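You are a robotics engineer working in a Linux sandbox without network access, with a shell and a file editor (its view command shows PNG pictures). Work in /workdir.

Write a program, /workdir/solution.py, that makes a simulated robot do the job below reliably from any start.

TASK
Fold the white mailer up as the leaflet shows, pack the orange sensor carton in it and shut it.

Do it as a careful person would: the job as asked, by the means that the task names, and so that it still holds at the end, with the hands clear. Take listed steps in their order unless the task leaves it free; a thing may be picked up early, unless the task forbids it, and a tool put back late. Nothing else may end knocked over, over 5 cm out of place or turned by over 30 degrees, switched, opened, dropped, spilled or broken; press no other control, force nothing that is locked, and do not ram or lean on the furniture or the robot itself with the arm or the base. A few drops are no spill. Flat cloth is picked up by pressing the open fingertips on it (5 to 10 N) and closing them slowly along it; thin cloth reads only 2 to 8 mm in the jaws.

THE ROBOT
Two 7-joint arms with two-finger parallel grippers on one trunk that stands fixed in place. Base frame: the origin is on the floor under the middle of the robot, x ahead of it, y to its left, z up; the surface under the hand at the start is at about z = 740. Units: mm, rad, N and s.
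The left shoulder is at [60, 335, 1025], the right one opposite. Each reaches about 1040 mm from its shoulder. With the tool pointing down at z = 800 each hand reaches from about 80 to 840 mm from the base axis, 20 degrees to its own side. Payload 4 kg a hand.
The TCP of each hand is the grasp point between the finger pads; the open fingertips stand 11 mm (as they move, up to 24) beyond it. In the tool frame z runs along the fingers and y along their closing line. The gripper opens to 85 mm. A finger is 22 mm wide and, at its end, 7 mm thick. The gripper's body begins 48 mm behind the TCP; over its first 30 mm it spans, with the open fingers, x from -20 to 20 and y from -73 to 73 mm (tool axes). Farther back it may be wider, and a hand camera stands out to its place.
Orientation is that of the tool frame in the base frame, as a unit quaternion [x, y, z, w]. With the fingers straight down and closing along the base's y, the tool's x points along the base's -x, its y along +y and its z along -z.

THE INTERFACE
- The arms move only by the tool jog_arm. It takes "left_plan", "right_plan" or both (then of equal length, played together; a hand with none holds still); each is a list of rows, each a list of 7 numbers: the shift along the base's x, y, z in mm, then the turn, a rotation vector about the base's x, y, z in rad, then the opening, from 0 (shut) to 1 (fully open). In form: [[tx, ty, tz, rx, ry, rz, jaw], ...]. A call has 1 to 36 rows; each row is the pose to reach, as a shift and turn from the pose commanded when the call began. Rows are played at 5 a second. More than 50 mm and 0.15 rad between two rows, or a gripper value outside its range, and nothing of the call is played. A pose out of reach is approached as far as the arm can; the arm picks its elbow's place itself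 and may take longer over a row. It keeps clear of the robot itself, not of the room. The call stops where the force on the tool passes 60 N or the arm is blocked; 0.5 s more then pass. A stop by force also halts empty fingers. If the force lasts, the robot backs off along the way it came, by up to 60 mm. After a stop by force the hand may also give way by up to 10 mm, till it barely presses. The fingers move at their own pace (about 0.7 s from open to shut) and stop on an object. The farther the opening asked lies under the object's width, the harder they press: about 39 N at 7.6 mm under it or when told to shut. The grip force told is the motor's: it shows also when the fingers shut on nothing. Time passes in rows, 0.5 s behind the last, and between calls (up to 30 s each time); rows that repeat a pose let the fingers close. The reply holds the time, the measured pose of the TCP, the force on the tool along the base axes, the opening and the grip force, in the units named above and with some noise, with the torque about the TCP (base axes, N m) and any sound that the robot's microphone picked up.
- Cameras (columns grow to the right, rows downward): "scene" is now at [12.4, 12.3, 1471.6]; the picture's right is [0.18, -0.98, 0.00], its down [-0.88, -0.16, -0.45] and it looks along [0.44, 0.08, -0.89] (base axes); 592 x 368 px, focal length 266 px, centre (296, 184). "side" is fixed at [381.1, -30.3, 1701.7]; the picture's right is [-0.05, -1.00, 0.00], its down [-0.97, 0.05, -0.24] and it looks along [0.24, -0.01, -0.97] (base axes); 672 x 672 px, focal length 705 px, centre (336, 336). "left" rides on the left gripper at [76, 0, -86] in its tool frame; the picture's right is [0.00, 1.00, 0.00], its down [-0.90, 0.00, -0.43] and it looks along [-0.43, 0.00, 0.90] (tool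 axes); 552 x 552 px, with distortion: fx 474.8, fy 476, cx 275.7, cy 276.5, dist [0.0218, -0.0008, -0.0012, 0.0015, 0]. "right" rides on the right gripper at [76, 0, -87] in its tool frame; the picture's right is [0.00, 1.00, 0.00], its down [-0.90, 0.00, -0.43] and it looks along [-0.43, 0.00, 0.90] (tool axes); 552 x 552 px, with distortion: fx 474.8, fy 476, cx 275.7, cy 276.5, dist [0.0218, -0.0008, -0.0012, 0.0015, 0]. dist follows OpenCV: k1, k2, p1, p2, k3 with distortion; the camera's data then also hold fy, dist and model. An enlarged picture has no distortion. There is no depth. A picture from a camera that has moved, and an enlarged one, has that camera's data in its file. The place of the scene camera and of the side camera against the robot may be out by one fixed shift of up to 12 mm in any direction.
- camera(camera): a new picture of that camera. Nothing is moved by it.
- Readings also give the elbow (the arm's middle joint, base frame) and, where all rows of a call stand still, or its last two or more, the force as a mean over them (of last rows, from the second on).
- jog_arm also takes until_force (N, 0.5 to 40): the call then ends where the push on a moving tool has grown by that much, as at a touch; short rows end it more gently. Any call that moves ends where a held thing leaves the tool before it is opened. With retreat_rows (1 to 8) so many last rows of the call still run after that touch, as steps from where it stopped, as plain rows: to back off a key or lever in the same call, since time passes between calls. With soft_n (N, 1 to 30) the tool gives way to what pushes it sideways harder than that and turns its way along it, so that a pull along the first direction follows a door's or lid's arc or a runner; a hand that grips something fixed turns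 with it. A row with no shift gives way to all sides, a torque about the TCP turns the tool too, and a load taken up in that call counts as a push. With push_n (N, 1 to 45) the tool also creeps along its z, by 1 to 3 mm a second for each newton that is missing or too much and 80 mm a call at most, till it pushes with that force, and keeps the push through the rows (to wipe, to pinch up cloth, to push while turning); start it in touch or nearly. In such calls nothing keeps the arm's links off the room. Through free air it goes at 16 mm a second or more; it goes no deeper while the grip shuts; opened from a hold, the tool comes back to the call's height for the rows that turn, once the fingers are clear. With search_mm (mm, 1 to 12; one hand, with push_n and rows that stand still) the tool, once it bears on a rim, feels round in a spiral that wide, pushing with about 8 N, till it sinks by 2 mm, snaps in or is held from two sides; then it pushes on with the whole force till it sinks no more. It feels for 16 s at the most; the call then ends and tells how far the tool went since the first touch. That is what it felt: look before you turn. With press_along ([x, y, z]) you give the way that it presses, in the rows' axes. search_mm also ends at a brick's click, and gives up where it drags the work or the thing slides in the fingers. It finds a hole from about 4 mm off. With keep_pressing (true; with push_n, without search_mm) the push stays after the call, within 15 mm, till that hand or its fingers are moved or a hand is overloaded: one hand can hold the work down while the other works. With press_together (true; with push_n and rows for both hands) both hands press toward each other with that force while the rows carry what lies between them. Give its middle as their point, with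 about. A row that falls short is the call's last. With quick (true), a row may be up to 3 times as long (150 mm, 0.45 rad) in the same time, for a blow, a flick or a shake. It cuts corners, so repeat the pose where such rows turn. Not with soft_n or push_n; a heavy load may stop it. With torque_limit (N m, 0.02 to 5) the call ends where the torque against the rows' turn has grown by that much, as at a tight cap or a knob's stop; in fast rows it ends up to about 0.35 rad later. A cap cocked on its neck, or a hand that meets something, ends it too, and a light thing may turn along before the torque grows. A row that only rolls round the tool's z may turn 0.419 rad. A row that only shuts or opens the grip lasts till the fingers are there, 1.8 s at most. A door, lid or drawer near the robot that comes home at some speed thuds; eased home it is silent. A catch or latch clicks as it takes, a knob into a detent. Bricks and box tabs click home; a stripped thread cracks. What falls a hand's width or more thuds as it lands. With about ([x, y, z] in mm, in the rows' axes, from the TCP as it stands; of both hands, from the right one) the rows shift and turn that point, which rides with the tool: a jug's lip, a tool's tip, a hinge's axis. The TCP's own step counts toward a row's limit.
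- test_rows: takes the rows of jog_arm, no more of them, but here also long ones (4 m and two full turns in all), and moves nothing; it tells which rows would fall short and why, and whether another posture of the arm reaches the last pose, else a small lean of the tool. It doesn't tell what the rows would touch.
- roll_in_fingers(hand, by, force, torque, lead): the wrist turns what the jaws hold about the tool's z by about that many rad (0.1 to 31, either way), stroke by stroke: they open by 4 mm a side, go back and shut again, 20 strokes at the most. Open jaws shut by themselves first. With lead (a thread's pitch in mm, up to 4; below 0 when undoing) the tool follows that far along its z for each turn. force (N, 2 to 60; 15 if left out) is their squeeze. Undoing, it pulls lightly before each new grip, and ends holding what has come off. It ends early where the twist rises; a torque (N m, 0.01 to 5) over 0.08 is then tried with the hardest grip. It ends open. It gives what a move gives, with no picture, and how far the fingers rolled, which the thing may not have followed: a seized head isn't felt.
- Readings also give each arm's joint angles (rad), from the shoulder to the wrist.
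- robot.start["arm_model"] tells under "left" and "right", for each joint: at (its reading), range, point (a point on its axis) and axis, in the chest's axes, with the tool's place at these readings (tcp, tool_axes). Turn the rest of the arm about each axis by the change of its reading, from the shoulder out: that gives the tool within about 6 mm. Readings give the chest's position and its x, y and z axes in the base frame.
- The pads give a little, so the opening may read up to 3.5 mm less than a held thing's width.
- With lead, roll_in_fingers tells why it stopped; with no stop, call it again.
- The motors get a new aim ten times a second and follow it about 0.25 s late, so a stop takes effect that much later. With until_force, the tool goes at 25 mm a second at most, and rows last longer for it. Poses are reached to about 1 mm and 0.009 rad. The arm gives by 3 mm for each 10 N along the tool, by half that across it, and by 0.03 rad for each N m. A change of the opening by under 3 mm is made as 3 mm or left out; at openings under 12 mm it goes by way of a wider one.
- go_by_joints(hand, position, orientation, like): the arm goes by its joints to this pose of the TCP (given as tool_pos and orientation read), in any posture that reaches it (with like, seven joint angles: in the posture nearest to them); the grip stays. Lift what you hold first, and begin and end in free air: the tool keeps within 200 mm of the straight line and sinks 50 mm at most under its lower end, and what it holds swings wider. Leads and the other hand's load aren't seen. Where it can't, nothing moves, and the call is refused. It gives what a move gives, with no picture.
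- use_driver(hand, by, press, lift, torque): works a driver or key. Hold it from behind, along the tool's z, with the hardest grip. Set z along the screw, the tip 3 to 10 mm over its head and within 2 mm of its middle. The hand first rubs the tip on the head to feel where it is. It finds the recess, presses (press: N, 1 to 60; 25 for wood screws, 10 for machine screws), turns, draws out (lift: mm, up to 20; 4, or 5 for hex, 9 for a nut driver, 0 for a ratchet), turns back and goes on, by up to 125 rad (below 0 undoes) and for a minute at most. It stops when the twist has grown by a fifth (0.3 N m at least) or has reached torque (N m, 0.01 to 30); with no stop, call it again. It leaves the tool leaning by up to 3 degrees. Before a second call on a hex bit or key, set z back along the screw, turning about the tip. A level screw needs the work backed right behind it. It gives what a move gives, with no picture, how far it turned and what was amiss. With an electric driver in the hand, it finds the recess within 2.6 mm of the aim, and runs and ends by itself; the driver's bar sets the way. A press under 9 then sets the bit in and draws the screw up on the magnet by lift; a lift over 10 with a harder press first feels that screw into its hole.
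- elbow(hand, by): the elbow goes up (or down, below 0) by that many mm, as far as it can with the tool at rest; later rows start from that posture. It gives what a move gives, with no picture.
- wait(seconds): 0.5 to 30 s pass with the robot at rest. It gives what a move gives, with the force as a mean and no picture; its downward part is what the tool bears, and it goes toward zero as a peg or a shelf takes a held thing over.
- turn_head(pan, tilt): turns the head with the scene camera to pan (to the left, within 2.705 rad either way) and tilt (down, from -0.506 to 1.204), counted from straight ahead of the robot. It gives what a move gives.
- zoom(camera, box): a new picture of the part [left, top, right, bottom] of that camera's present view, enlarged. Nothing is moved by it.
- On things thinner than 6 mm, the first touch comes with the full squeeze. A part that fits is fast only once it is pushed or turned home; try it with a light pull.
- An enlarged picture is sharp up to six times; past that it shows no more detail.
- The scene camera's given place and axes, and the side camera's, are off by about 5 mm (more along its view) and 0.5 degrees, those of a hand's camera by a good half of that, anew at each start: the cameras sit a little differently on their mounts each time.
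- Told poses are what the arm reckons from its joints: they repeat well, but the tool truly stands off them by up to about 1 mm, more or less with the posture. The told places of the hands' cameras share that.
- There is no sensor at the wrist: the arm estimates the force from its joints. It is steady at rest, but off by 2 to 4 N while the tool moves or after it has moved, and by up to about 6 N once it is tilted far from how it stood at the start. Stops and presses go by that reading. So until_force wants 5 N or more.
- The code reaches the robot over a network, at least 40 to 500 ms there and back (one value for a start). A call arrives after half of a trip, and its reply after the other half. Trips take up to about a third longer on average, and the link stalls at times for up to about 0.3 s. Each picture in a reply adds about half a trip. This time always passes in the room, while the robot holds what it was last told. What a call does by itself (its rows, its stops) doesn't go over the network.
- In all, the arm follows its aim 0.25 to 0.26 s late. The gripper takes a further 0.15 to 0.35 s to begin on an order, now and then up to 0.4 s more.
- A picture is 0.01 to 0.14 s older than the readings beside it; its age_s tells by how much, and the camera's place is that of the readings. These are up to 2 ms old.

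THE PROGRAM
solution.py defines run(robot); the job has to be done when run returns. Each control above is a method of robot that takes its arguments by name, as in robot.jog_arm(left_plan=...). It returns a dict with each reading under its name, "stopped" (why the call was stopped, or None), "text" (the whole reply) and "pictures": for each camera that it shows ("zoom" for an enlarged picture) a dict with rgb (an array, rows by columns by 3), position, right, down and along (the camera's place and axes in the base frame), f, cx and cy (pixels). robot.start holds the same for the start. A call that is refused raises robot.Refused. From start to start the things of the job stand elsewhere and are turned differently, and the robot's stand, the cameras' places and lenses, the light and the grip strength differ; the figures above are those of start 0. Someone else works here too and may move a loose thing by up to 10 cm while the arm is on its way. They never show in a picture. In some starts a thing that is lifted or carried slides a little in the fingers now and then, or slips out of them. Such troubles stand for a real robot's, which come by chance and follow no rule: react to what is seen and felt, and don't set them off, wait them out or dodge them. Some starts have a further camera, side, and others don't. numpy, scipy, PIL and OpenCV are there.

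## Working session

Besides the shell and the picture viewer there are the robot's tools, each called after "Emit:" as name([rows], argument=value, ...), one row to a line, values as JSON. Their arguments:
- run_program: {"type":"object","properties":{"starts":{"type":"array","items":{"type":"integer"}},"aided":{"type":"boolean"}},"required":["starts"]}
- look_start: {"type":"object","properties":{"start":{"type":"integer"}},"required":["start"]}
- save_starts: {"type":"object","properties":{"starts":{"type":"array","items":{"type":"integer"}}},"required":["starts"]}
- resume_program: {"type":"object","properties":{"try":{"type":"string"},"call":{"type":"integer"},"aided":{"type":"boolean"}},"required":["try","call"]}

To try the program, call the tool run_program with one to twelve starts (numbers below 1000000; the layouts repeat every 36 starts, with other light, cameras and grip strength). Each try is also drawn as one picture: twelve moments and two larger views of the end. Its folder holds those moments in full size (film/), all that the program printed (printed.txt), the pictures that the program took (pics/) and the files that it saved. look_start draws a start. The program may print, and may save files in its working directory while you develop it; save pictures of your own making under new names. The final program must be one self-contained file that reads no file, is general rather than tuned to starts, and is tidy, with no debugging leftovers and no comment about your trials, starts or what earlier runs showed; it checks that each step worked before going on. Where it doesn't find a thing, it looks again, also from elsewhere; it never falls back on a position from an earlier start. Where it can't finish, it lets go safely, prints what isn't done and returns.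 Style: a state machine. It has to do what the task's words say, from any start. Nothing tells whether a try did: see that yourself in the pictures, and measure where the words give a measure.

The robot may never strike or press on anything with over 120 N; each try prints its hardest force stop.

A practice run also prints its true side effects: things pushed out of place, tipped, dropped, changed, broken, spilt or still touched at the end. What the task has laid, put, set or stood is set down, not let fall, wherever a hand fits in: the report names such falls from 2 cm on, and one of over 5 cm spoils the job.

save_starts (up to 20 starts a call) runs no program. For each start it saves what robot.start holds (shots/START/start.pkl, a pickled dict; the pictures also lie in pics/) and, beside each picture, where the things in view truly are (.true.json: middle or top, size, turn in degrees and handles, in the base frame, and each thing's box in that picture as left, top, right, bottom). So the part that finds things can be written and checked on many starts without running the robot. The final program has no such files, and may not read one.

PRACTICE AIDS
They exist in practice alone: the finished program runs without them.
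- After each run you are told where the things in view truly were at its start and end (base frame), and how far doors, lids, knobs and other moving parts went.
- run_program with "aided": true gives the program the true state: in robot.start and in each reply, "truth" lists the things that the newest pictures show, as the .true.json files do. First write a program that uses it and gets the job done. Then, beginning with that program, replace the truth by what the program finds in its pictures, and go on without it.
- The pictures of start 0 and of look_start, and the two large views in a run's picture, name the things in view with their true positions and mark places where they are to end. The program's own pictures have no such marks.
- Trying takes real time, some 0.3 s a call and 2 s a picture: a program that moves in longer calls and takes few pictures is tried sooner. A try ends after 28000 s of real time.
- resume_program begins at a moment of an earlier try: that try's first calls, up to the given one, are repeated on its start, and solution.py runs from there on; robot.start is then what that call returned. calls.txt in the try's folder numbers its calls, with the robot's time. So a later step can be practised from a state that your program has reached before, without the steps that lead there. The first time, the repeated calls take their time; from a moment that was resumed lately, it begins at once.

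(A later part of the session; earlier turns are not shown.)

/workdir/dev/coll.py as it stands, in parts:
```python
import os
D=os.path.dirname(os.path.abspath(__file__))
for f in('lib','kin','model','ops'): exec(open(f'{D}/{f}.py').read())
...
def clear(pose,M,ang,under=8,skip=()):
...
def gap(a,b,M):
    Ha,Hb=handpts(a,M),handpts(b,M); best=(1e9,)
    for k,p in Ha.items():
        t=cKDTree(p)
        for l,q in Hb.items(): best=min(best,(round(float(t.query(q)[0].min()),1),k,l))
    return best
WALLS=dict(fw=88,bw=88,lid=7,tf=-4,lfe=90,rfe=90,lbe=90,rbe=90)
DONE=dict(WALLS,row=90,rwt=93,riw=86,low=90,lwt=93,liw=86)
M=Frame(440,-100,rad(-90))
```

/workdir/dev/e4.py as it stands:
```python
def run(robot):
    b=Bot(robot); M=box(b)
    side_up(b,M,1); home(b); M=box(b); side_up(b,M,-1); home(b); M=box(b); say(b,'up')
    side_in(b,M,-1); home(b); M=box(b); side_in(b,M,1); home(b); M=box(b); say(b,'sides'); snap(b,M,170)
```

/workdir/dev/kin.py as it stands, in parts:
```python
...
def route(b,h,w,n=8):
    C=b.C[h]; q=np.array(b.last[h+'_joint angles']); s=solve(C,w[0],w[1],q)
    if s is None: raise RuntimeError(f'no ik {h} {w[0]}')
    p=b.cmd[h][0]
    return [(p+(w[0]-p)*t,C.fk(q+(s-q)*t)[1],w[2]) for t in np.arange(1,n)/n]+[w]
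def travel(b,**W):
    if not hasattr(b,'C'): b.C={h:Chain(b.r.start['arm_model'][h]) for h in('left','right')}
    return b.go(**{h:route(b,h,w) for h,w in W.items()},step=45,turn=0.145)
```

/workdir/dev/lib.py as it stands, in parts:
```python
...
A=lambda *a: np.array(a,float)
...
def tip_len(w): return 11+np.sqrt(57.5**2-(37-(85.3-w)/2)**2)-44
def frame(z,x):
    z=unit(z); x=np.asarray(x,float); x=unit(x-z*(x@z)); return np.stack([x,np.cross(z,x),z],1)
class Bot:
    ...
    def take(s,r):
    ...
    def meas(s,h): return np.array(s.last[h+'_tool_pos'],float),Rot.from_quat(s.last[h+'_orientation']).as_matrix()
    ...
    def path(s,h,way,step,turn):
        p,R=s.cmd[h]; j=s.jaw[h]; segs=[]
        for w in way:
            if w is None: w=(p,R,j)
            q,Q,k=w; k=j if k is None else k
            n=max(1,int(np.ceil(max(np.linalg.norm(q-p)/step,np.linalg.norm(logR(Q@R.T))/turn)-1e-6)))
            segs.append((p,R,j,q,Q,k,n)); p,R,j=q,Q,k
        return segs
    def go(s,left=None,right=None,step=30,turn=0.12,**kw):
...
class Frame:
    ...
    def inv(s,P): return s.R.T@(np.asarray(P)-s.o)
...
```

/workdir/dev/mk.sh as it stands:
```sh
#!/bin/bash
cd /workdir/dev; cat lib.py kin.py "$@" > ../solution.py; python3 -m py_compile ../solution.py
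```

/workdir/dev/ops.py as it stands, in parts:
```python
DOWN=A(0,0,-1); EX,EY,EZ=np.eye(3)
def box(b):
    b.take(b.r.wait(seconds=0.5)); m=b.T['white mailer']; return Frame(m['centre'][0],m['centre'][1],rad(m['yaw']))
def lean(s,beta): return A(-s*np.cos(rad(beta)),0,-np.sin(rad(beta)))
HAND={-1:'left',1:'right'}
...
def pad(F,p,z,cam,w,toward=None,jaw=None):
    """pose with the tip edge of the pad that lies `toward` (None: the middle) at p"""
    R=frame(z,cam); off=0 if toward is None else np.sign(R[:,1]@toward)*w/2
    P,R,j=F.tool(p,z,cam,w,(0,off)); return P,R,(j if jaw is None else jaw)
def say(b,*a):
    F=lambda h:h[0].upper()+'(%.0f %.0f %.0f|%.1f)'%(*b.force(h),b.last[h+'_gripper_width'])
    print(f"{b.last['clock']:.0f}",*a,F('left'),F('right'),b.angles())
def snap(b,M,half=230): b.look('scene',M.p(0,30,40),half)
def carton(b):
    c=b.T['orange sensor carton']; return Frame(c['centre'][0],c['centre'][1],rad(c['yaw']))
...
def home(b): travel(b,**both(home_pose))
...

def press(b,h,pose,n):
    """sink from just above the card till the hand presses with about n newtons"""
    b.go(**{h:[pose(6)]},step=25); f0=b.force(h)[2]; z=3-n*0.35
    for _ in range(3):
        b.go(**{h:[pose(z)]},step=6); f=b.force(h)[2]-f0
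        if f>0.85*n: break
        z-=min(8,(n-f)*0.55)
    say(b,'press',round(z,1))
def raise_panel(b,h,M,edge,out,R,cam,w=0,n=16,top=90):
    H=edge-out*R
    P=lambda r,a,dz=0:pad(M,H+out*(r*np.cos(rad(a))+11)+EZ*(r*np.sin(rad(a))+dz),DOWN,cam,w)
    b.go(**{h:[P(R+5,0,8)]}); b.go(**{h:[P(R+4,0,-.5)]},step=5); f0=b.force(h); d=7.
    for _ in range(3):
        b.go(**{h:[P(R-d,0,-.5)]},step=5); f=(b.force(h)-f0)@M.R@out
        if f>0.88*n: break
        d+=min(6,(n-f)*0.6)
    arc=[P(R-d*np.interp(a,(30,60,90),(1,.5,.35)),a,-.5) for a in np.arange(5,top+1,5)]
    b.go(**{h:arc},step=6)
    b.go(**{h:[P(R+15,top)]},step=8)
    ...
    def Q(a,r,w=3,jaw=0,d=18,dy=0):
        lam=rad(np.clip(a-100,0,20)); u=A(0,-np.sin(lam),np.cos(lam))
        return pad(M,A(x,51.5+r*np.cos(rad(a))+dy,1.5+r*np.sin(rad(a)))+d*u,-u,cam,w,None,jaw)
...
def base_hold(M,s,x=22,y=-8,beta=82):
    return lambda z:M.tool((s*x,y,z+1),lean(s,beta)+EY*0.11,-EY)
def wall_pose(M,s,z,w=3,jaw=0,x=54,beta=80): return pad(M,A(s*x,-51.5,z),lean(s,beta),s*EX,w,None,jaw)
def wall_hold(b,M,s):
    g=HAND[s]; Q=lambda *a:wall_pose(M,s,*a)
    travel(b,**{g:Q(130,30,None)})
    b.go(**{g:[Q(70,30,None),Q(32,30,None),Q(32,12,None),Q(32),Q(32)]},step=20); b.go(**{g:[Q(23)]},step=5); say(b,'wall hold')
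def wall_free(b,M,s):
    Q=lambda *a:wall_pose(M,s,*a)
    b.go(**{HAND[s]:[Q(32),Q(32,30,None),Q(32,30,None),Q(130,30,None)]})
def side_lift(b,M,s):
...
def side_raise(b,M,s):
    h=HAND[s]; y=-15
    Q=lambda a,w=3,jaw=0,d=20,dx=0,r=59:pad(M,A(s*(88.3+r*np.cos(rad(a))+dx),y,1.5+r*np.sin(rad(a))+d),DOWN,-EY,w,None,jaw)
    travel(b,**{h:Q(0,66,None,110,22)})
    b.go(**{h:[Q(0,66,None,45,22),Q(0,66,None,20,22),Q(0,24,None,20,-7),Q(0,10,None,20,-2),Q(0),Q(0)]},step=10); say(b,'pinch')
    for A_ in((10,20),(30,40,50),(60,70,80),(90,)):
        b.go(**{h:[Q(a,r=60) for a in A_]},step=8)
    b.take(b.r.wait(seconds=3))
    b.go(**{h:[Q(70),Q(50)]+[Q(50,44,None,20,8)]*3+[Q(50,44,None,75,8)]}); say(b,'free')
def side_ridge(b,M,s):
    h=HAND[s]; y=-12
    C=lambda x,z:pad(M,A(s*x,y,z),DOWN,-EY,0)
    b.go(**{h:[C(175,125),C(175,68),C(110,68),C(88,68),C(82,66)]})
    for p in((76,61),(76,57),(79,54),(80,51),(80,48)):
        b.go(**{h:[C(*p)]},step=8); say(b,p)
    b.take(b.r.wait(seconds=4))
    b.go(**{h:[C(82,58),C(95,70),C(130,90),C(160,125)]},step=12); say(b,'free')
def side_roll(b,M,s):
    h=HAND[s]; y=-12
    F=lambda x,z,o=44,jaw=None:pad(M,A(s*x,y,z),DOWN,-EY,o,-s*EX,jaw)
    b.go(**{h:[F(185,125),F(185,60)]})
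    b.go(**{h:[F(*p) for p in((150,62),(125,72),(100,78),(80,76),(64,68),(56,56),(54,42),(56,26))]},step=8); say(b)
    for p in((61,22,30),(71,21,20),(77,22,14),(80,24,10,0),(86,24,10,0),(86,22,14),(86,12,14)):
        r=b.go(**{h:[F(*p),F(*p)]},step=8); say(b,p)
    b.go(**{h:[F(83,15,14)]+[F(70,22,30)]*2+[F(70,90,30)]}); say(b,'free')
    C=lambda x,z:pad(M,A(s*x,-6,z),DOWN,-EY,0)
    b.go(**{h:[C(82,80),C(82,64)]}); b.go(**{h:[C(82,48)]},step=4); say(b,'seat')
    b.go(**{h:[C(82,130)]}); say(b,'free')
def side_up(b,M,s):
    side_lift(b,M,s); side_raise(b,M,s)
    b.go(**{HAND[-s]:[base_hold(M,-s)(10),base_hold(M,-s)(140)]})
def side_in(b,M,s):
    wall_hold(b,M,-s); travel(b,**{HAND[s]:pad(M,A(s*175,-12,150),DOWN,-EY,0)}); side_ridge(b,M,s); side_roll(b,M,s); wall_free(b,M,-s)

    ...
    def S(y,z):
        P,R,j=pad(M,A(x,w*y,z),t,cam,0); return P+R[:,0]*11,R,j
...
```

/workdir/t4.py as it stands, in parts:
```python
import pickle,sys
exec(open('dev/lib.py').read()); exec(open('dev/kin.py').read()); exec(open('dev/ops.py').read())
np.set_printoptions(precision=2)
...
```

```bash
cd /workdir; cat runs/045_start0/printed.txt | cut -c1-150 | head -28
```

```text
354 press -13.4 L(-6 8 30|0.0) R(-2 -1 2|32.8) bw=86 fw=86 lid=8 @441,-100,741 -91 t0
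366 free L(-6 8 30|0.0) R(-1 1 1|31.9) bw=86 fw=86 lid=8 riw=40 @442,-101,741 -91 t0
379 pinch L(-5 7 29|0.0) R(-0 -6 2|2.9) bw=86 fw=86 lid=8 riw=78 row=3 rwt=10 @442,-101,741 -91 t0
391 free L(-4 6 29|0.0) R(0 -1 0|44.1) bw=86 fw=86 lid=8 riw=27 @443,-102,741 -91 t0
409 press -6.8 L(1 2 0|32.8) R(-3 -4 24|0.0) bw=86 fw=86 lid=8 riw=27 row=48 @442,-101,741 -91 t0
  (left the tool) 0 3
421 free L(0 1 1|31.9) R(-1 -0 3|0.0) bw=86 fw=86 liw=41 lid=8 riw=27 row=47 @442,-112,741 -91 t0
434 pinch L(-0 -3 6|3.2) R(0 2 3|0.0) bw=86 fw=86 liw=83 lwt=6 lid=8 row=46 @442,-110,742 -91 t0
446 free L(3 2 -1|44.1) R(-1 -0 3|0.0) bw=86 fw=86 liw=32 lid=8 riw=26 row=46 @442,-106,741 -91 t0
452 up L(-0 -0 1|29.9) R(-1 1 1|29.9) liw=32 low=46 lid=8 riw=26 row=46 tf=-4 @442,-106,741 -91 t0
465 wall hold L(0 2 1|29.9) R(-2 -2 24|2.9) bw=85 fw=90 low=46 lid=8 riw=26 row=46 tf=-4 @444,-106,742 -91 t0
471 (76, 61) L(0 4 7|0.0) R(-2 -1 22|2.9) fw=90 lbe=92 lfe=93 liw=71 low=91 lwt=19 lid=8 riw=26 row=46 @444,-106,741 -90 t0
472 (76, 57) L(-2 3 9|0.0) R(-2 -2 23|2.9) fw=90 lbe=92 lfe=93 liw=73 low=91 lwt=30 lid=8 riw=26 row=46 @444,-106,741 -90 t0
472 (79, 54) L(-1 1 10|0.0) R(-2 -2 23|2.9) fw=90 liw=73 low=88 lwt=41 lid=8 riw=26 row=46 @444,-106,741 -90 t0
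473 (80, 51) L(-0 2 9|0.0) R(-2 -1 23|2.9) fw=90 liw=69 low=80 lwt=54 lid=8 riw=26 row=46 @444,-106,741 -90 t0
474 (80, 48) L(-1 2 13|0.0) R(-2 -1 23|2.9) fw=90 liw=70 low=80 lwt=54 lid=8 riw=26 row=46 @444,-106,741 -90 t0
482 free L(-1 1 -1|0.0) R(-1 -0 20|2.9) bw=86 fw=90 liw=36 low=50 lwt=29 lid=8 riw=26 row=46 @444,-106,742 -90 t0
489 L(1 2 3|44.1) R(-1 -0 19|2.9) bw=86 fw=90 liw=79 low=88 lwt=62 riw=26 row=46 @444,-106,742 -90 t0
491 (61, 22, 30) L(1 2 1|30.4) R(-1 -0 20|2.9) bw=86 fw=90 liw=87 low=89 lwt=63 riw=26 row=46 @444,-106,742 -90 t0
492 (71, 21, 20) L(-0 1 2|20.9) R(-1 -0 22|2.9) bw=86 fw=90 liw=102 low=89 lwt=61 riw=26 row=46 @444,-106,741 -90 t0
494 (77, 22, 14) L(0 1 -0|13.3) R(-1 0 20|2.9) bw=86 fw=90 liw=113 low=90 lwt=60 riw=26 row=46 @444,-106,742 -91 t1
496 (80, 24, 10, 0) L(2 3 -4|9.3) R(-2 -1 20|3.2) bw=86 fw=91 liw=120 low=90 lwt=60 riw=26 row=46 @445,-106,743 -91 t2
497 (86, 24, 10, 0) L(2 -4 -4|9.3) R(-2 -0 20|2.9) bw=86 fw=91 liw=120 low=90 lwt=60 riw=26 row=46 @444,-105,744 -90 t2
498 (86, 22, 14) L(-0 -0 -1|14.5) R(-3 2 19|2.9) bw=86 fw=91 liw=120 low=90 lwt=59 riw=26 row=46 @445,-105,743 -91 t2
499 (86, 12, 14) L(0 -0 2|14.5) R(-2 1 18|2.9) bw=86 fw=91 liw=120 low=90 lwt=59 riw=26 row=46 @445,-104,742 -90 t1
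502 free L(0 1 1|30.4) R(-2 2 17|2.9) fw=90 lbe=88 liw=70 low=52 lwt=33 lid=8 riw=26 row=46 @445,-105,742 -90 t0
505 seat L(-2 7 21|0.0) R(-1 3 15|2.9) fw=89 lbe=102 lfe=99 liw=85 low=38 lwt=41 lid=8 riw=26 row=46 @445,-105,741 -91 t0
  (left the tool) 2 3
```

```bash
cd /workdir
python3 - <<'E'
s=open('dev/ops.py').read()
i=s.index('def press('); j=s.index('def raise_panel')
s=s[:i]+'''def bear(b,h,n):
    p,R=b.cmd[h]; b.go(**{h:[(p,R,None)]*3},push_n=n,keep_pressing=True,press_along=[0,0,-1]); say(b,'bear')
def press(b,h,pose,n):
    b.go(**{h:[pose(12),pose(2)]},step=25); bear(b,h,n)
def release(b,h,up=120):
    p,R=b.meas(h); b.cmd[h]=(p,R); b.go(**{h:[(p+EZ*20,R,None),(p+EZ*up,R,None)]}); b.cmd[h]=b.meas(h)
'''+s[j:]
s=s.replace("b.go(**{g:[Q(23)]},step=5); say(b,'wall hold')","bear(b,g,22)")
s=s.replace('''    b.go(**{HAND[s]:[Q(32),Q(32,30,None),Q(32,30,None),Q(130,30,None)]})''','''    g=HAND[s]; p,R=b.meas(g); b.cmd[g]=(p,R); b.go(**{g:[(p+EZ*7,R,0)]+[(p+EZ*7,R,0.35)]*3+[(p+EZ*110,R,None)]})''')
s=s.replace("    b.go(**{HAND[-s]:[base_hold(M,-s)(10),base_hold(M,-s)(140)]})","    release(b,HAND[-s],140)")
i=s.index('def side_ridge('); j=s.index('def side_roll')
s=s[:i]+'''def ridge_pose(M,s,x,z): return pad(M,A(s*x,-4,z),A(0,0.17,-1),s*EX,0)
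def side_ridge(b,M,s):
    h=HAND[s]; C=lambda x,z:ridge_pose(M,s,x,z)
    travel(b,**{h:C(185,130)})
    b.go(**{h:[C(185,68),C(120,68),C(100,68),C(88,67)]}); say(b,'swept')
    for p in((85,63),(81,58),(78,53),(78,48)):
        b.go(**{h:[C(*p)]},step=8); say(b,p)
    b.take(b.r.wait(seconds=6))
    b.go(**{h:[C(82,58),C(95,70),C(140,90),C(170,130)]},step=12); say(b,'free')
'''+s[j:]
s=s.replace("    b.go(**{h:[F(185,125),F(185,60)]})","    travel(b,**{h:F(185,125)}); b.go(**{h:[F(185,60)]})")
s=s.replace("travel(b,**{HAND[s]:pad(M,A(s*175,-12,150),DOWN,-EY,0)}); ","")
s=s.replace('''    C=lambda x,z:pad(M,A(s*x,-6,z),DOWN,-EY,0)
    b.go(**{h:[C(82,80),C(82,64)]}); b.go(**{h:[C(82,48)]},step=4); say(b,'seat')''','''    C=lambda x,z:ridge_pose(M,s,x,z)
    travel(b,**{h:C(82,95)}); b.go(**{h:[C(82,64)]}); b.go(**{h:[C(82,48)]},step=4); say(b,'seat')''')
s=s.replace("side_ridge(b,M,s); side_roll(b,M,s); wall_free","M=box(b); side_ridge(b,M,s); side_roll(b,M,s); wall_free")
open('dev/ops.py','w').write(s)
s=open('dev/kin.py').read()
s=s.replace("    return b.go(**{h:route(b,h,w) for h,w in W.items()},step=45,turn=0.145)","""    for h in W: b.cmd[h]=b.meas(h)
    b.go(**{h:route(b,h,w) for h,w in W.items()},step=45,turn=0.145)
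    for h in W: b.cmd[h]=b.meas(h)""")
open('dev/kin.py','w').write(s)
E
cat > t5.py <<'E'
exec(open('dev/coll.py').read().replace("os.path.dirname(os.path.abspath(__file__))","'dev'"))
ang=dict(WALLS,row=90,rwt=90,low=45,liw=28)
p=ridge_pose(M,1,78,58); print(clear(p,M,ang,15),gap(p,wall_pose(M,-1,30),M))
E
python3 t5.py; bash dev/mk.sh ops.py e4.py
```

```text
[(0.0, 'link', 'lid'), (0.0, 'link', 'tf'), (0.0, 'pad', 'riw'), (0.0, 'pad', 'rwt'), (0.4, 'pad', 'row'), (3.0, 'link', 'rlw'), (4.8, 'backing', 'riw'), (4.8, 'backing', 'rwt'), (6.5, 'backing', 'row'), (11.9, 'pad', 'rfe'), (13.7, 'backing', 'rfe')] (43.3, 'black', 'black')
```

Emit:
resume_program(try="runs/044_start0", call=144, aided=true)

```text
start 0: the program ran to its end; ended at 639 s after 119 calls; force stops 0; side effects: none; picture: runs/046_start0/film.png
truly, at the start (base frame, mm): white mailer middle [540.0, -113.0, 741.0], turned -163.0 degrees; orange sensor carton middle [610.0, 83.0, 754.0], turned -105.0 degrees; white mailer inside top [541.0, -116.0, 743.0], turned -163.0 degrees; white mailer left front ear middle [621.0, -8.0, 741.0], turned to -0.0 degrees (shut 90.0, open 0.0); white mailer front wall middle [518.0, -37.0, 741.0], turned to 0.0 degrees (shut 90.0, open 0.0); white mailer right lid wing middle [492.0, -291.0, 741.0], turned to 0.0 degrees (shut 90.0, open 0.0); white mailer right back ear middle [460.0, -218.0, 741.0], turned to 0.0 degrees (shut 90.0, open 0.0); white mailer lid middle [585.0, -263.0, 741.0], turned to -0.0 degrees (shut 90.0, open 0.0); white mailer back wall middle [563.0, -188.0, 741.0], turned to -0.0 degrees (shut 90.0, open 0.0); white mailer right outer wall middle [429.0, -146.0, 741.0], turned to -0.0 degrees (shut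 90.0, open 0.0); white mailer right front ear middle [415.0, -69.0, 741.0], turned to -0.0 degrees (shut 90.0, open 0.0); white mailer right wall top middle [399.0, -155.0, 741.0], turned to -0.0 degrees (shut 90.0, open 0.0); white mailer tuck flap middle [606.0, -333.0, 741.0], turned to -0.0 degrees (shut 90.0, open 0.0); white mailer right inner wall middle [371.0, -163.0, 741.0], turned to -0.0 degrees (shut 90.0, open 0.0); white mailer left outer wall middle [651.0, -79.0, 741.0], turned to -0.0 degrees (shut 90.0, open 0.0); white mailer left wall top middle [681.0, -71.0, 741.0], turned to -0.0 degrees (shut 90.0, open 0.0)
truly, at the end (base frame, mm): white mailer middle [449.0, -76.0, 741.0], turned -91.0 degrees; orange sensor carton middle [720.0, 170.0, 754.0], turned -90.0 degrees; white mailer inside top [453.0, -76.0, 743.0], turned -91.0 degrees; white mailer right lid wing middle [495.0, -174.0, 847.0], turned to 0.0 degrees (shut 90.0, open 0.0); white mailer right inner wall middle [445.0, -246.0, 766.0], turned to 35.1 degrees (shut 90.0, open 0.0); white mailer left lid wing middle [499.0, 20.0, 847.0], turned to 0.0 degrees (shut 90.0, open 0.0); white mailer right wall top middle [446.0, -222.0, 749.0], turned to -1.3 degrees (shut 90.0, open 0.0); white mailer tuck flap middle [496.0, -77.0, 919.0], turned to -13.6 degrees (shut 90.0, open 0.0); white mailer right front ear middle [418.0, -161.0, 768.0], turned to 88.7 degrees (shut 90.0, open 0.0); white mailer left wall top middle [450.0, 9.0, 796.0], turned to 91.3 degrees (shut 90.0, open 0.0); white mailer right outer wall middle [446.0, -192.0, 745.0], turned to 7.0 degrees (shut 90.0, open 0.0); white mailer right back ear middle [477.0, -161.0, 768.0], turned to 90.1 degrees (shut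 90.0, open 0.0); blue patch lead middle [512.0, -463.0, 742.0]; white mailer left front ear middle [421.0, 10.0, 768.0], turned to 89.4 degrees (shut 90.0, open 0.0); white mailer left outer wall middle [450.0, 13.0, 769.0], turned to 89.5 degrees (shut 90.0, open 0.0); white mailer left inner wall middle [450.0, 6.0, 770.0], turned to 87.9 degrees (shut 90.0, open 0.0)
truly, parts that move: white mailer left front ear turns from 90 (shut) to 0 (open) degrees: -0 at the start, -0 to 116.7 on the way, 89.4 at the end; white mailer front wall turns from 90 (shut) to 0 (open) degrees: 0 at the start, 0 to 91.3 on the way, 89.5 at the end; white mailer right lid wing turns from 90 (shut) to 0 (open) degrees: 0 at the start, 0 to 0 on the way, 0 at the end; white mailer right back ear turns from 90 (shut) to 0 (open) degrees: 0 at the start, 0 to 90.5 on the way, 90.1 at the end; white mailer lid turns from 90 (shut) to 0 (open) degrees: -0 at the start, -0 to 7.8 on the way, 6.4 at the end; white mailer back wall turns from 90 (shut) to 0 (open) degrees: -0 at the start, -0 to 88.8 on the way, 88.6 at the end; white mailer right outer wall turns from 90 (shut) to 0 (open) degrees: -0 at the start, -0.3 to 25.9 on the way, 7 at the end; white mailer right front ear turns from 90 (shut) to 0 (open) degrees: -0 at the start, -0 to 90.6 on the way, 88.7 at the end
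['heard: click']
522 (86, 12, 14) L(1 -2 3|14.8) R(-1 1 22|3.2) bw=88 fw=90 liw=97 low=90 lwt=83 row=7 @447,-71,742 -91 t0
524 free L(0 2 -0|29.6) R(-1 -2 20|3.2) fw=91 liw=97 low=90 lwt=82 lid=6 row=7 @448,-72,743 -91 t2
535 seat L(-4 5 17|0.0) R(-2 -2 22|2.9) bw=89 fw=90 liw=88 low=90 lwt=91 lid=7 row=7 @448,-72,741 -91 t0
536 free L(1 3 -0|0.0) R(-0 0 20|2.9) bw=89 fw=90 liw=88 low=90 lwt=91 lid=7 row=7 tf=-14 @448,-72,742 -91 t0
563 bear L(-3 5 20|3.2) R(0 0 1|29.9) bw=89 fw=90 liw=88 low=90 lwt=91 lid=7 row=7 tf=-14 @446,-73,742 -91 t0
571 swept L(-2 6 20|2.9) R(-0 -1 2|0.0) fw=90 liw=88 low=90 lwt=91 lid=7 riw=35 row=7 @447,-74,742 -91 t0
572 (85, 63) L(-2 6 21|2.9) R(0 -1 2|0.0) fw=90 liw=88 low=90 lwt=91 lid=7 riw=35 row=7 @447,-74,742 -91 t0
572 (81, 58) L(-2 6 23|2.9) R(0 -1 2|0.0) fw=90 liw=88 low=90 lwt=91 lid=7 riw=35 row=7 @447,-74,742 -91 t0
573 (78, 53) L(-2 5 21|2.9) R(0 -0 1|0.0) fw=90 liw=88 low=90 lwt=91 lid=7 riw=35 row=7 @447,-74,742 -91 t0
574 (78, 48) L(-2 5 23|2.9) R(0 -1 2|0.0) fw=90 liw=88 low=90 lwt=91 lid=7 riw=35 row=7 @447,-74,742 -91 t0
584 free L(-2 3 20|2.9) R(1 2 -1|0.0) bw=89 fw=90 liw=88 low=90 lwt=91 lid=7 riw=35 @447,-75,742 -91 t0
600 L(-2 3 22|2.9) R(-0 -0 2|43.5) bw=89 fw=90 liw=88 low=90 lwt=91 riw=35 row=7 @448,-75,742 -91 t0
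602 (61, 22, 30) L(-2 2 20|2.9) R(-0 -0 2|29.6) bw=89 fw=90 liw=88 low=90 lwt=91 riw=35 row=7 @448,-75,742 -91 t0
603 (71, 21, 20) L(-3 3 20|2.9) R(1 2 1|19.7) bw=89 fw=90 liw=88 low=90 lwt=91 riw=35 row=7 @448,-75,742 -91 t0
604 (77, 22, 14) L(-3 2 22|2.9) R(-1 1 1|13.6) bw=89 fw=90 liw=88 low=90 lwt=91 riw=35 row=7 @448,-75,742 -91 t0
606 (80, 24, 10, 0) L(-2 4 20|2.9) R(-0 -2 0|3.2) bw=89 fw=90 liw=88 low=90 lwt=91 riw=35 row=7 @448,-75,742 -91 t0
607 (86, 24, 10, 0) L(-3 4 22|2.9) R(2 6 1|3.2) bw=89 fw=90 liw=88 low=90 lwt=91 riw=35 row=7 @448,-76,742 -91 t0
608 (86, 22, 14) L(-2 4 23|2.9) R(0 1 -0|13.9) bw=89 fw=90 liw=88 low=90 lwt=91 riw=35 row=7 @448,-76,742 -91 t0
610 (86, 12, 14) L(-3 3 23|2.9) R(-1 1 2|13.9) bw=89 fw=90 liw=88 low=90 lwt=91 riw=35 row=7 @448,-76,742 -91 t0
612 free L(-2 2 22|2.9) R(0 -0 -0|29.9) bw=89 fw=90 liw=88 low=90 lwt=91 lid=7 row=7 @449,-76,742 -91 t0
623 seat L(-1 1 23|2.9) R(-0 -0 1|0.0) fw=90 liw=88 low=90 lwt=91 lid=6 riw=35 row=7 @449,-76,742 -91 t0
625 free L(-0 2 22|2.9) R(-0 0 -0|0.0) bw=89 fw=90 liw=88 low=90 lwt=91 lid=6 tf=-14 @449,-76,742 -91 t0
638 sides L(1 0 1|29.9) R(0 1 -0|29.9) liw=88 low=90 lwt=91 riw=35 row=7 tf=-14 @449,-76,741 -91 t0
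```

```bash
cd /workdir; cat runs/046_start0/printed.txt | cut -c1-150 | head -32; sed -n '145,152p' runs/046_start0/calls.txt | cut -c1-250
```

```text
354 bear L(-5 8 27|0.0) R(-1 -0 1|32.8) bw=86 fw=86 lid=8 @442,-100,741 -91 t0
  (left the tool) 15 18
367 free L(-5 8 29|0.0) R(-1 1 2|32.5) bw=86 fw=86 lid=8 riw=27 @443,-101,741 -91 t0
380 pinch L(0 12 29|0.0) R(-2 -27 20|7.2) bw=86 fw=86 lid=8 riw=36 @446,-72,741 -91 t0
  (left the tool) 1 2
  (left the tool) 1 2
394 free L(-1 10 28|0.0) R(-0 -0 0|43.5) bw=86 fw=86 lid=8 riw=35 row=7 @445,-73,741 -92 t0
412 bear L(-0 1 -0|32.8) R(-4 -5 29|0.0) bw=86 fw=86 lid=8 riw=35 row=7 @444,-74,741 -91 t0
424 free L(0 0 1|31.9) R(-3 -5 29|0.0) bw=86 fw=86 liw=40 lid=8 row=7 @445,-74,741 -91 t0
437 pinch L(1 7 2|3.2) R(-4 -5 29|0.0) bw=86 fw=86 liw=81 lwt=9 lid=8 row=7 @445,-73,741 -91 t0
449 free L(1 2 -1|44.1) R(-3 -4 28|0.0) bw=86 fw=86 liw=28 lid=8 row=7 @445,-73,741 -91 t0
455 up L(-1 2 -0|29.9) R(-0 1 1|29.9) liw=28 low=47 riw=35 row=7 tf=-4 @445,-73,741 -91 t0
469 bear L(1 1 0|29.9) R(-4 0 22|2.9) bw=85 fw=90 low=47 lid=8 riw=35 row=7 tf=-4 @445,-73,742 -91 t0
482 swept L(-1 10 7|0.0) R(-3 -1 20|2.9) bw=85 fw=90 lbe=106 lfe=117 liw=-48 low=91 lwt=52 lid=8 row=7 @446,-73,741 -91 t0
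483 (85, 63) L(-1 5 3|0.0) R(-3 -1 24|2.9) bw=85 fw=90 lbe=95 lfe=99 liw=28 low=91 lwt=46 lid=8 row=7 @446,-73,741 -91 t0
484 (81, 58) L(-1 6 8|0.0) R(-2 -2 21|2.9) bw=85 fw=90 lbe=95 lfe=99 liw=29 low=91 lwt=61 lid=8 row=7 @446,-73,741 -91 t0
484 (78, 53) L(-2 8 11|0.0) R(-2 -1 21|2.9) bw=85 fw=90 lbe=96 lfe=100 liw=10 low=91 lwt=88 lid=8 row=7 @446,-73,741 -91 t0
485 (78, 48) L(-4 9 18|0.0) R(-3 -2 22|2.9) bw=85 fw=90 lbe=98 lfe=104 liw=9 low=91 lwt=92 lid=8 row=7 @446,-73,741 -91 t0
495 free L(1 2 0|0.0) R(-1 -2 19|2.9) bw=85 fw=90 liw=6 low=52 lwt=53 lid=8 riw=35 row=7 @447,-73,742 -91 t0
512 L(1 -0 2|44.1) R(-2 -1 21|2.9) bw=85 fw=90 liw=45 low=89 lwt=94 lid=8 row=7 @447,-73,742 -91 t0
513 (61, 22, 30) L(-0 2 1|30.4) R(-2 -1 23|2.9) bw=85 fw=90 liw=53 low=89 lwt=96 lid=8 row=7 @447,-73,742 -91 t0
515 (71, 21, 20) L(-2 0 -0|20.3) R(-2 -1 19|2.9) bw=85 fw=90 liw=72 low=89 lwt=91 lid=8 row=7 @447,-73,741 -91 t0
516 (77, 22, 14) L(-1 -2 0|15.9) R(-3 0 22|2.9) bw=85 fw=90 liw=92 low=89 lwt=78 lid=8 row=7 @447,-72,741 -91 t0
518 (80, 24, 10, 0) L(1 4 -0|9.3) R(-1 0 22|2.9) bw=85 fw=90 liw=110 low=90 lwt=70 lid=8 row=7 @448,-72,742 -91 t0
519 (86, 24, 10, 0) L(2 -6 -5|9.3) R(-1 2 22|2.9) bw=85 fw=90 liw=110 low=90 lwt=70 lid=8 row=7 @447,-72,742 -91 t0
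520 (86, 22, 14) L(0 -3 -1|14.8) R(-1 2 21|2.9) bw=85 fw=90 liw=108 low=90 lwt=72 row=7 @447,-72,742 -91 t0
  NOTE ['heard: click']
522 (86, 12, 14) L(1 -2 3|14.8) R(-1 1 22|3.2) bw=88 fw=90 liw=97 low=90 lwt=83 row=7 @447,-71,742 -91 t0
524 free L(0 2 -0|29.6) R(-1 -2 20|3.2) fw=91 liw=97 low=90 lwt=82 lid=6 row=7 @448,-72,743 -91 t2
535 seat L(-4 5 17|0.0) R(-2 -2 22|2.9) bw=89 fw=90 liw=88 low=90 lwt=91 lid=7 row=7 @448,-72,741 -91 t0
536 free L(1 3 -0|0.0) R(-0 0 20|2.9) bw=89 fw=90 liw=88 low=90 lwt=91 lid=7 row=7 tf=-14 @448,-72,742 -91 t0
563 bear L(-3 5 20|3.2) R(0 0 1|29.9) bw=89 fw=90 liw=88 low=90 lwt=91 lid=7 row=7 tf=-14 @446,-73,742 -91 t0
145 341.1 s wait
146 346.6 s jog_arm
147 350.4 s jog_arm
148 353.0 s jog_arm
149 354.3 s jog_arm
150 355.9 s jog_arm
151 356.9 s jog_arm
152 358.7 s jog_arm
```

```bash
cd /workdir
python3 - <<'E'
s=open('dev/ops.py').read()
s=s.replace("travel(b,**{h:Q(0,66,None,110,22)})","travel(b,**{h:Q(0,78,None,110,28)})")
s=s.replace("[Q(0,66,None,45,22),Q(0,66,None,20,22),Q(0,24,None,20,-7)","[Q(0,78,None,45,28),Q(0,78,None,9,28),Q(0,50,None,12,12),Q(0,24,None,20,-7)")
s=s.replace("pad(M,A(s*x,-4,z),A(0,0.17,-1),s*EX,0)","pad(M,A(s*x,-10,z),A(0,0.21,-1),s*EX,0)")
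s=s.replace("[C(185,68),C(120,68),C(100,68),C(88,67)]","[C(185,84),C(125,84),C(100,68),C(88,67)]")
s=s.replace("x=54,beta=80","x=58,beta=77")
s+='''
def pack_pose(M,y,z,w): return (M.p(-8,y,z+tip_len(42)+15),M.R@frame(DOWN,-EX),w/85.3)
def pack(b,M):
    h='left'; C=carton(b)
    if np.cos(C.yaw-M.yaw)<0: C=Frame(*C.o[:2],C.yaw+np.pi)
    G=lambda z,w:(C.p(0,0,z+tip_len(42)+15),C.R@frame(DOWN,-EX),w/85.3)
    travel(b,**{h:G(90,70)}); b.go(**{h:[G(25,70),G(0,70),G(0,37),G(0,37)]},step=20); say(b,'grip')
    b.go(**{h:[G(110,37)]})
    P=lambda *a:pack_pose(M,*a)
    b.go(**{h:[P(-50,110,37),P(-50,70,37)]}); say(b,'above')
    b.go(**{h:[P(-1,68,37),P(-1,10,37)]},step=12); say(b,'low')
    b.go(**{h:[P(-1,3,37)]},step=4); say(b,'down')
    b.go(**{h:[P(-1,3,50)]*2+[P(-1,60,50),P(-50,70,50),P(-50,120,50)]},step=15); say(b,'out',b.T['orange sensor carton']['centre'])
def wing_pose(M,s,x,y,o=32,jaw=None): return pad(M,A(s*x,y,117),lean(s,19),EZ,o,-EY,jaw)
def lid_hold(b,M,s):
    h=HAND[s]; F=lambda *a:wing_pose(M,s,*a)
    travel(b,**{h:F(160,30,50)}); b.go(**{h:[F(52,30,50),F(52,44,15),F(52,50,3,0),F(52,50,3,0)]},step=15); say(b,'lid hold')
def lid_free(b,M,s):
    h=HAND[s]; F=lambda *a:wing_pose(M,s,*a)
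    b.go(**{h:[F(52,32,40)]*3+[F(150,32,40)]},step=20)
def wing(b,M,s):
    h=HAND[s]; F=lambda *a:wing_pose(M,s,*a)
    travel(b,**{h:F(160,75)})
    b.go(**{h:[F(106,75)]},step=20)
    b.go(**{h:[F(*p) for p in((106,50),(102,36),(92,29),(77,26))]},step=8); say(b,'77')
    b.go(**{h:[F(*p) for p in((66,27,27),(54,33,21))]},step=6); say(b,'54')
    b.go(**{h:[F(49,42,11),F(49,48,4),F(49,48,4)]},step=6); say(b,'pinch')
def wing_free(b,M,s):
    F=lambda *a:wing_pose(M,s,*a)
    b.go(**{HAND[s]:[F(49,40,16),F(50,25,40),F(58,8,60),F(75,-4,70),F(150,-4,70)]},step=12); say(b,'wing free')
def on_tuck(lam,tau,r,off=1.5):
    a,t=rad(lam),rad(lam+tau)
    return A(0,51.5-99.6*np.sin(a)-r*np.sin(t)+off*np.cos(t),56.5+99.6*np.cos(a)+r*np.cos(t)+off*np.sin(t))
def tuck(b,M,s):
    h=HAND[s]; T=lambda tau:pad(M,on_tuck(0,tau,36,5)+A(0,3.5*np.cos(rad(min(tau,90))),-3.5),DOWN,s*EX,0)
    travel(b,**{h:pad(M,A(0,90,235),DOWN,s*EX,0)}); b.go(**{h:[pad(M,A(0,90,188),DOWN,s*EX,0),T(0)]})
    for A_ in((15,30),(45,60),(75,90),(100,108)): b.go(**{h:[T(a) for a in A_]},step=8); say(b,A_[-1])
    b.go(**{h:[T(90),T(70),pad(M,A(0,25,225),DOWN,s*EX,0)]},step=15); say(b,'free')
def ridge_hold(M,s,w=66): return lambda z:pad(M,A(s*95,-5,56.5+z),lean(s,75),s*EX,w)
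def shut_pose(M,s,lam,tau,w=62): return pad(M,on_tuck(lam,tau,28,5)+A(0,3.5,-3.5),DOWN,s*EX,w,-EY)
def shut(b,M,s):
    h,g=HAND[s],HAND[-s]; hold=ridge_hold(M,-s); S=lambda *a:shut_pose(M,s,*a)
    travel(b,**{g:hold(70),h:S(-5,20)}); press(b,g,hold,25)
    for p in((3,55),(6,70),(12,85),(25,95),(40,104),(52,110),(62,113)):
        b.go(**{h:[S(*p)]},step=8); say(b,p)
        if p[0] in(25,52,62): snap(b,M,150)
    V=lambda y,z,w:pad(M,A(0,y,z),DOWN,s*EX,w,-EY)
    for p in((-41,70,62),(-46,65,65),(-54,61,70),(-56,56,70),(-56,53,70)):
        b.go(**{h:[V(*p)]},step=4); say(b,p)
    b.take(b.r.wait(seconds=6)); b.go(**{h:[V(-56,120,70)]}); say(b,'free'); release(b,g)
'''
open('dev/ops.py','w').write(s)
E
cat > t5.py <<'E'
exec(open('dev/coll.py').read().replace("os.path.dirname(os.path.abspath(__file__))","'dev'"))
c=lambda n,p,a,u=6:print(n,clear(p,M,a,u))
c('ridge',ridge_pose(M,1,78,58),dict(WALLS,row=90,rwt=90))
c('pack',pack_pose(M,-1,3,50),dict(DONE,lid=-25)); print(gap(pack_pose(M,-1,3,50),wall_pose(M,1,30),M),gap(pack_pose(M,-50,70,42),wall_pose(M,1,30),M))
c('lidhold',wing_pose(M,-1,52,50,3),dict(DONE,lid=2))
W=dict(DONE,llw=95,rlw=95)
c('tuck',wing_pose(M,-1,49,48,6),dict(W,lid=2,tf=108,llw=172))
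for p in((3,55),(12,85),(25,95),(40,104),(52,110),(62,113)):
    c(str(p)+str(M.inv(shut_pose(M,1,*p)[0])),shut_pose(M,1,*p),dict(W,bw=90,lid=p[0],tf=p[1]))
c('hold',ridge_hold(M,-1)(0),dict(W,lid=60,tf=100)); print(gap(ridge_hold(M,-1)(0),shut_pose(M,1,62,113),M))
E
python3 t5.py; tail -2 runs/046_start0/calls.txt
```

```text
ridge [(0.0, 'pad', 'riw'), (0.0, 'pad', 'rwt'), (0.2, 'pad', 'row'), (4.3, 'backing', 'riw'), (4.3, 'backing', 'rwt'), (5.9, 'backing', 'row')]
pack [(3.3, 'link', 'lid'), (3.9, 'link', 'fw'), (5.4, 'link', 'bw')]
(7.2, 'black', 'palm') (4.7, 'black', 'black')
lidhold [(0.0, 'pad', 'lid'), (0.0, 'pad', 'llw'), (1.1, 'link', 'llw'), (5.1, 'backing', 'lid'), (5.1, 'backing', 'llw')]
tuck [(0.0, 'pad', 'lid'), (0.0, 'pad', 'llw')]
(3, 55)[  0.   59.7 190.2] [(0.0, 'pad', 'tf'), (1.4, 'backing', 'tf')]
(12, 85)[  0.   36.9 170.6] [(0.0, 'pad', 'tf')]
(25, 95)[  0.   17.2 152.2] [(0.0, 'pad', 'tf')]
(40, 104)[  0.    1.5 128.2] [(0.0, 'pad', 'tf')]
(52, 110)[  0.   -5.9 107.8] [(0.0, 'pad', 'tf')]
(62, 113)[ 0.  -9.4 90.9] [(0.0, 'pad', 'lid'), (0.0, 'pad', 'tf')]
hold [(0.7, 'pad', 'lwt'), (1.5, 'pad', 'low'), (3.6, 'pad', 'liw'), (4.2, 'pad', 'lfe'), (4.7, 'pad', 'lbe')]
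(13.8, 'black', 'black')
262 638.2 s camera
263 638.5 s zoom
```

```bash
cd /workdir; python3 - <<'E'
s=open('dev/ops.py').read()
s=s.replace("[F(49,40,16),F(50,25,40),F(58,8,60),F(75,-4,70),F(150,-4,70)]","[F(49,40,15),F(52,33,23),F(64,27,30),F(82,26,34),F(150,26,34)]")
s=s.replace("lean(s,75),s*EX,w)","lean(s,68),s*EX,w)")
s=s.replace("def wall_hold(b,M,s):\n    g=HAND[s]; Q=lambda *a:wall_pose(M,s,*a)","def wall_hold(b,M,s,beta=77):\n    g=HAND[s]; Q=lambda *a:wall_pose(M,s,*a,beta=beta)")
open('dev/ops.py','w').write(s)
E
cat > dev/e4.py <<'E'
def run(robot):
    b=Bot(robot); M=box(b)
    press_at=base_hold(M,-1); travel(b,left=press_at(120)); press(b,'left',press_at,28); M=box(b)
    side_raise(b,M,1); release(b,'left',140); M=box(b)
    side_in(b,M,1); home(b); M=box(b); say(b,'sides')
    wall_hold(b,M,1,62); M=box(b); pack(b,M); M=box(b)
    lid_hold(b,M,-1); wall_free(b,M,1); M=box(b)
    wing(b,M,1); lid_free(b,M,-1); wing(b,M,-1); wing_free(b,M,1); snap(b,M,170)
    tuck(b,M,1); wing_free(b,M,-1); M=box(b); say(b,'bent'); snap(b,M,170)
    shut(b,M,1); home(b); M=box(b); say(b,'end'); snap(b,M,150)
E
bash dev/mk.sh ops.py e4.py; cat > t5.py <<'E'
exec(open('dev/coll.py').read().replace("os.path.dirname(os.path.abspath(__file__))","'dev'"))
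w=wall_pose(M,1,30,beta=62); print(clear(w,M,DONE,6),gap(pack_pose(M,-1,3,50),w,M),gap(pack_pose(M,-50,70,42),w,M),gap(ridge_hold(M,-1)(0),shut_pose(M,1,62,113),M))
E
python3 t5.py; grep -n wait runs/046_start0/calls.txt | tail -1
```

```text
[(0.0, 'backing', 'riw'), (0.0, 'link', 'riw'), (0.0, 'link', 'rwt'), (0.0, 'pad', 'fw'), (0.0, 'pad', 'riw'), (0.0, 'pad', 'rwt'), (0.2, 'pad', 'rfe'), (0.4, 'backing', 'rwt'), (1.3, 'link', 'rfe'), (2.1, 'pad', 'row'), (3.1, 'link', 'row'), (3.6, 'backing', 'fw'), (3.7, 'backing', 'rfe'), (5.7, 'backing', 'row')] (16.2, 'black', 'black') (29.6, 'black', 'black') (26.6, 'black', 'black')
261:261 638.1 s wait
```

Emit:
resume_program(try="runs/046_start0", call=261, aided=true)

```text
start 0: the program ran to its end; ended at 899 s after 119 calls; force stops 2, the hardest at 68 N; side effects: none; picture: runs/047_start0/film.png
truly, at the start (base frame, mm): white mailer middle [540.0, -113.0, 741.0], turned -163.0 degrees; orange sensor carton middle [610.0, 83.0, 754.0], turned -105.0 degrees; white mailer inside top [541.0, -116.0, 743.0], turned -163.0 degrees; white mailer left front ear middle [621.0, -8.0, 741.0], turned to -0.0 degrees (shut 90.0, open 0.0); white mailer front wall middle [518.0, -37.0, 741.0], turned to 0.0 degrees (shut 90.0, open 0.0); white mailer right lid wing middle [492.0, -291.0, 741.0], turned to 0.0 degrees (shut 90.0, open 0.0); white mailer right back ear middle [460.0, -218.0, 741.0], turned to 0.0 degrees (shut 90.0, open 0.0); white mailer lid middle [585.0, -263.0, 741.0], turned to -0.0 degrees (shut 90.0, open 0.0); white mailer back wall middle [563.0, -188.0, 741.0], turned to -0.0 degrees (shut 90.0, open 0.0); white mailer right outer wall middle [429.0, -146.0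, 741.0], turned to -0.0 degrees (shut 90.0, open 0.0); white mailer right front ear middle [415.0, -69.0, 741.0], turned to -0.0 degrees (shut 90.0, open 0.0); white mailer right wall top middle [399.0, -155.0, 741.0], turned to -0.0 degrees (shut 90.0, open 0.0); white mailer tuck flap middle [606.0, -333.0, 741.0], turned to -0.0 degrees (shut 90.0, open 0.0); white mailer right inner wall middle [371.0, -163.0, 741.0], turned to -0.0 degrees (shut 90.0, open 0.0); white mailer left outer wall middle [651.0, -79.0, 741.0], turned to -0.0 degrees (shut 90.0, open 0.0); white mailer left wall top middle [681.0, -71.0, 741.0], turned to -0.0 degrees (shut 90.0, open 0.0)
truly, at the end (base frame, mm): white mailer middle [409.0, -46.0, 742.0], turned -88.0 degrees; orange sensor carton middle [594.0, -88.0, 754.0], turned -93.0 degrees; white mailer inside top [413.0, -46.0, 743.0], turned -88.0 degrees; white mailer left lid wing middle [419.0, 51.0, 831.0], turned to -6.6 degrees (shut 90.0, open 0.0); white mailer right lid wing middle [431.0, -140.0, 837.0], turned to -30.3 degrees (shut 90.0, open 0.0); white mailer left wall top middle [406.0, 39.0, 796.0], turned to 94.8 degrees (shut 90.0, open 0.0); white mailer left outer wall middle [406.0, 42.0, 769.0], turned to 89.5 degrees (shut 90.0, open 0.0); white mailer right wall top middle [412.0, -132.0, 796.0], turned to 94.9 degrees (shut 90.0, open 0.0); white mailer tuck flap middle [369.0, -48.0, 880.0], turned to -9.3 degrees (shut 90.0, open 0.0); white mailer left inner wall middle [406.0, 35.0, 769.0], turned to 84.4 degrees (shut 90.0, open 0.0); white mailer left front ear middle [377.0, 38.0, 767.0], turned to 89.4 degrees (shut 90.0, open 0.0); white mailer left back ear middle [435.0, 40.0, 767.0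], turned to 89.5 degrees (shut 90.0, open 0.0); blue patch lead middle [512.0, -463.0, 742.0]; white mailer right outer wall middle [412.0, -135.0, 769.0], turned to 89.5 degrees (shut 90.0, open 0.0); white mailer right front ear middle [383.0, -133.0, 767.0], turned to 89.4 degrees (shut 90.0, open 0.0); white mailer right inner wall middle [412.0, -128.0, 769.0], turned to 84.4 degrees (shut 90.0, open 0.0)
truly, parts that move: white mailer left front ear turns from 90 (shut) to 0 (open) degrees: -0 at the start, -0 to 116.7 on the way, 89.4 at the end; white mailer front wall turns from 90 (shut) to 0 (open) degrees: 0 at the start, 0 to 91.3 on the way, 90.4 at the end; white mailer right lid wing turns from 90 (shut) to 0 (open) degrees: 0 at the start, -63.3 to 0 on the way, -30.3 at the end; white mailer right back ear turns from 90 (shut) to 0 (open) degrees: 0 at the start, 0 to 95.4 on the way, 89.5 at the end; white mailer lid turns from 90 (shut) to 0 (open) degrees: -0 at the start, -0 to 80 on the way, 48.1 at the end; white mailer back wall turns from 90 (shut) to 0 (open) degrees: -0 at the start, -0 to 91.4 on the way, 91.1 at the end; white mailer right outer wall turns from 90 (shut) to 0 (open) degrees: -0 at the start, -0.3 to 90.7 on the way, 89.5 at the end; white mailer right front ear turns from 90 (shut) to 0 (open) degrees: -0 at the start, -0 to 94.9 on the way, 89.4 at the end
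 4 21|82.4) R(0 0 2|61.5) bw=91 fw=90 liw=84 llw=3 low=90 lwt=96 lid=52 rlw=-30 rwt=95 tf=-10 @423,-45,762 -77 t13
  NOTE ['stops so far: 2, the hardest at 68 N']
865 (12, 85) L(-3 4 19|87.6) R(1 -0 2|61.5) bw=91 fw=90 liw=84 low=90 lwt=96 lid=56 rlw=-30 rwt=95 tf=-10 @428,-45,767 -74 t17
  NOTE ['stops so far: 2, the hardest at 68 N']
867 (25, 95) L(-2 3 18|87.9) R(1 -0 1|61.5) bw=91 liw=84 low=90 lwt=96 lid=56 riw=84 rlw=-30 row=90 rwt=95 tf=-10 @429,-46,767 -74 t17
  NOTE ['stops so far: 2, the hardest at 68 N']
869 (40, 104) L(-1 0 16|88.4) R(0 0 7|64.1) bw=91 fw=90 liw=84 llw=-2 low=90 lwt=96 lid=60 riw=84 rlw=-30 rwt=95 tf=-10 @427,-46,764 -75 t15
  NOTE ['stops so far: 2, the hardest at 68 N']
870 (52, 110) L(-2 1 8|79.2) R(1 -1 5|64.1) bw=91 fw=90 liw=83 llw=-10 low=89 lwt=96 lid=69 riw=84 rlw=-30 rwt=95 tf=-10 @425,-44,759 -80 t11
  NOTE ['stops so far: 2, the hardest at 68 N']
872 (62, 113) L(1 -1 8|78.9) R(2 -4 9|64.4) bw=91 fw=90 liw=83 llw=-12 low=89 lwt=96 lid=73 riw=84 rlw=-30 rwt=95 tf=-10 @422,-42,750 -82 t5
  NOTE ['stops so far: 2, the hardest at 68 N']
873 (-41, 70, 62) L(1 -0 8|78.9) R(2 -4 8|64.4) bw=91 fw=90 liw=83 llw=-12 low=89 lwt=96 lid=73 riw=84 rlw=-30 rwt=95 tf=-10 @421,-41,748 -83 t4
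  NOTE ['stops so far: 2, the hardest at 68 N']
874 (-46, 65, 65) L(-0 1 9|78.9) R(1 -2 6|63.5) bw=91 fw=90 liw=83 llw=-14 low=89 lwt=96 lid=75 riw=84 rlw=-30 rwt=95 tf=-10 @417,-38,742 -85 t0
  NOTE ['stops so far: 2, the hardest at 68 N']
876 (-54, 61, 70) L(-0 2 7|77.7) R(3 -0 6|71.6) bw=91 fw=90 liw=83 llw=-16 low=89 lwt=96 lid=78 riw=84 rlw=-30 rwt=95 tf=-10 @415,-38,741 -87 t0
  NOTE ['stops so far: 2, the hardest at 68 N']
877 (-56, 56, 70) L(-1 2 7|77.1) R(4 -0 13|72.5) bw=91 fw=90 liw=83 llw=-17 low=89 lwt=96 lid=79 riw=84 rlw=-30 rwt=95 tf=-10 @415,-38,741 -87 t0
  NOTE ['stops so far: 2, the hardest at 68 N']
878 (-56, 53, 70) L(-2 4 6|77.1) R(3 -2 18|73.1) bw=91 fw=90 liw=83 llw=-18 low=89 lwt=96 lid=80 riw=84 rlw=-30 rwt=95 tf=-10 @415,-38,742 -87 t0
  (left the tool) 2 3
  NOTE ['stops so far: 2, the hardest at 68 N']
886 free L(-1 3 7|76.8) R(-0 1 0|69.6) bw=91 fw=90 liw=83 llw=-17 low=89 lwt=96 lid=79 riw=84 rlw=-30 rwt=95 tf=-10 @416,-40,743 -87 t1
  (left the tool) 2 5
  NOTE ['stops so far: 2, the hardest at 68 N']
  NOTE ['stops so far: 2, the hardest at 68 N']
  NOTE ['stops so far: 2, the hardest at 68 N']
899 end L(1 0 0|29.6) R(1 -1 0|29.6) liw=84 llw=-7 low=90 lwt=95 riw=84 rlw=-30 row=90 rwt=95 tf=-9 @409,-46,742 -88 t0
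```

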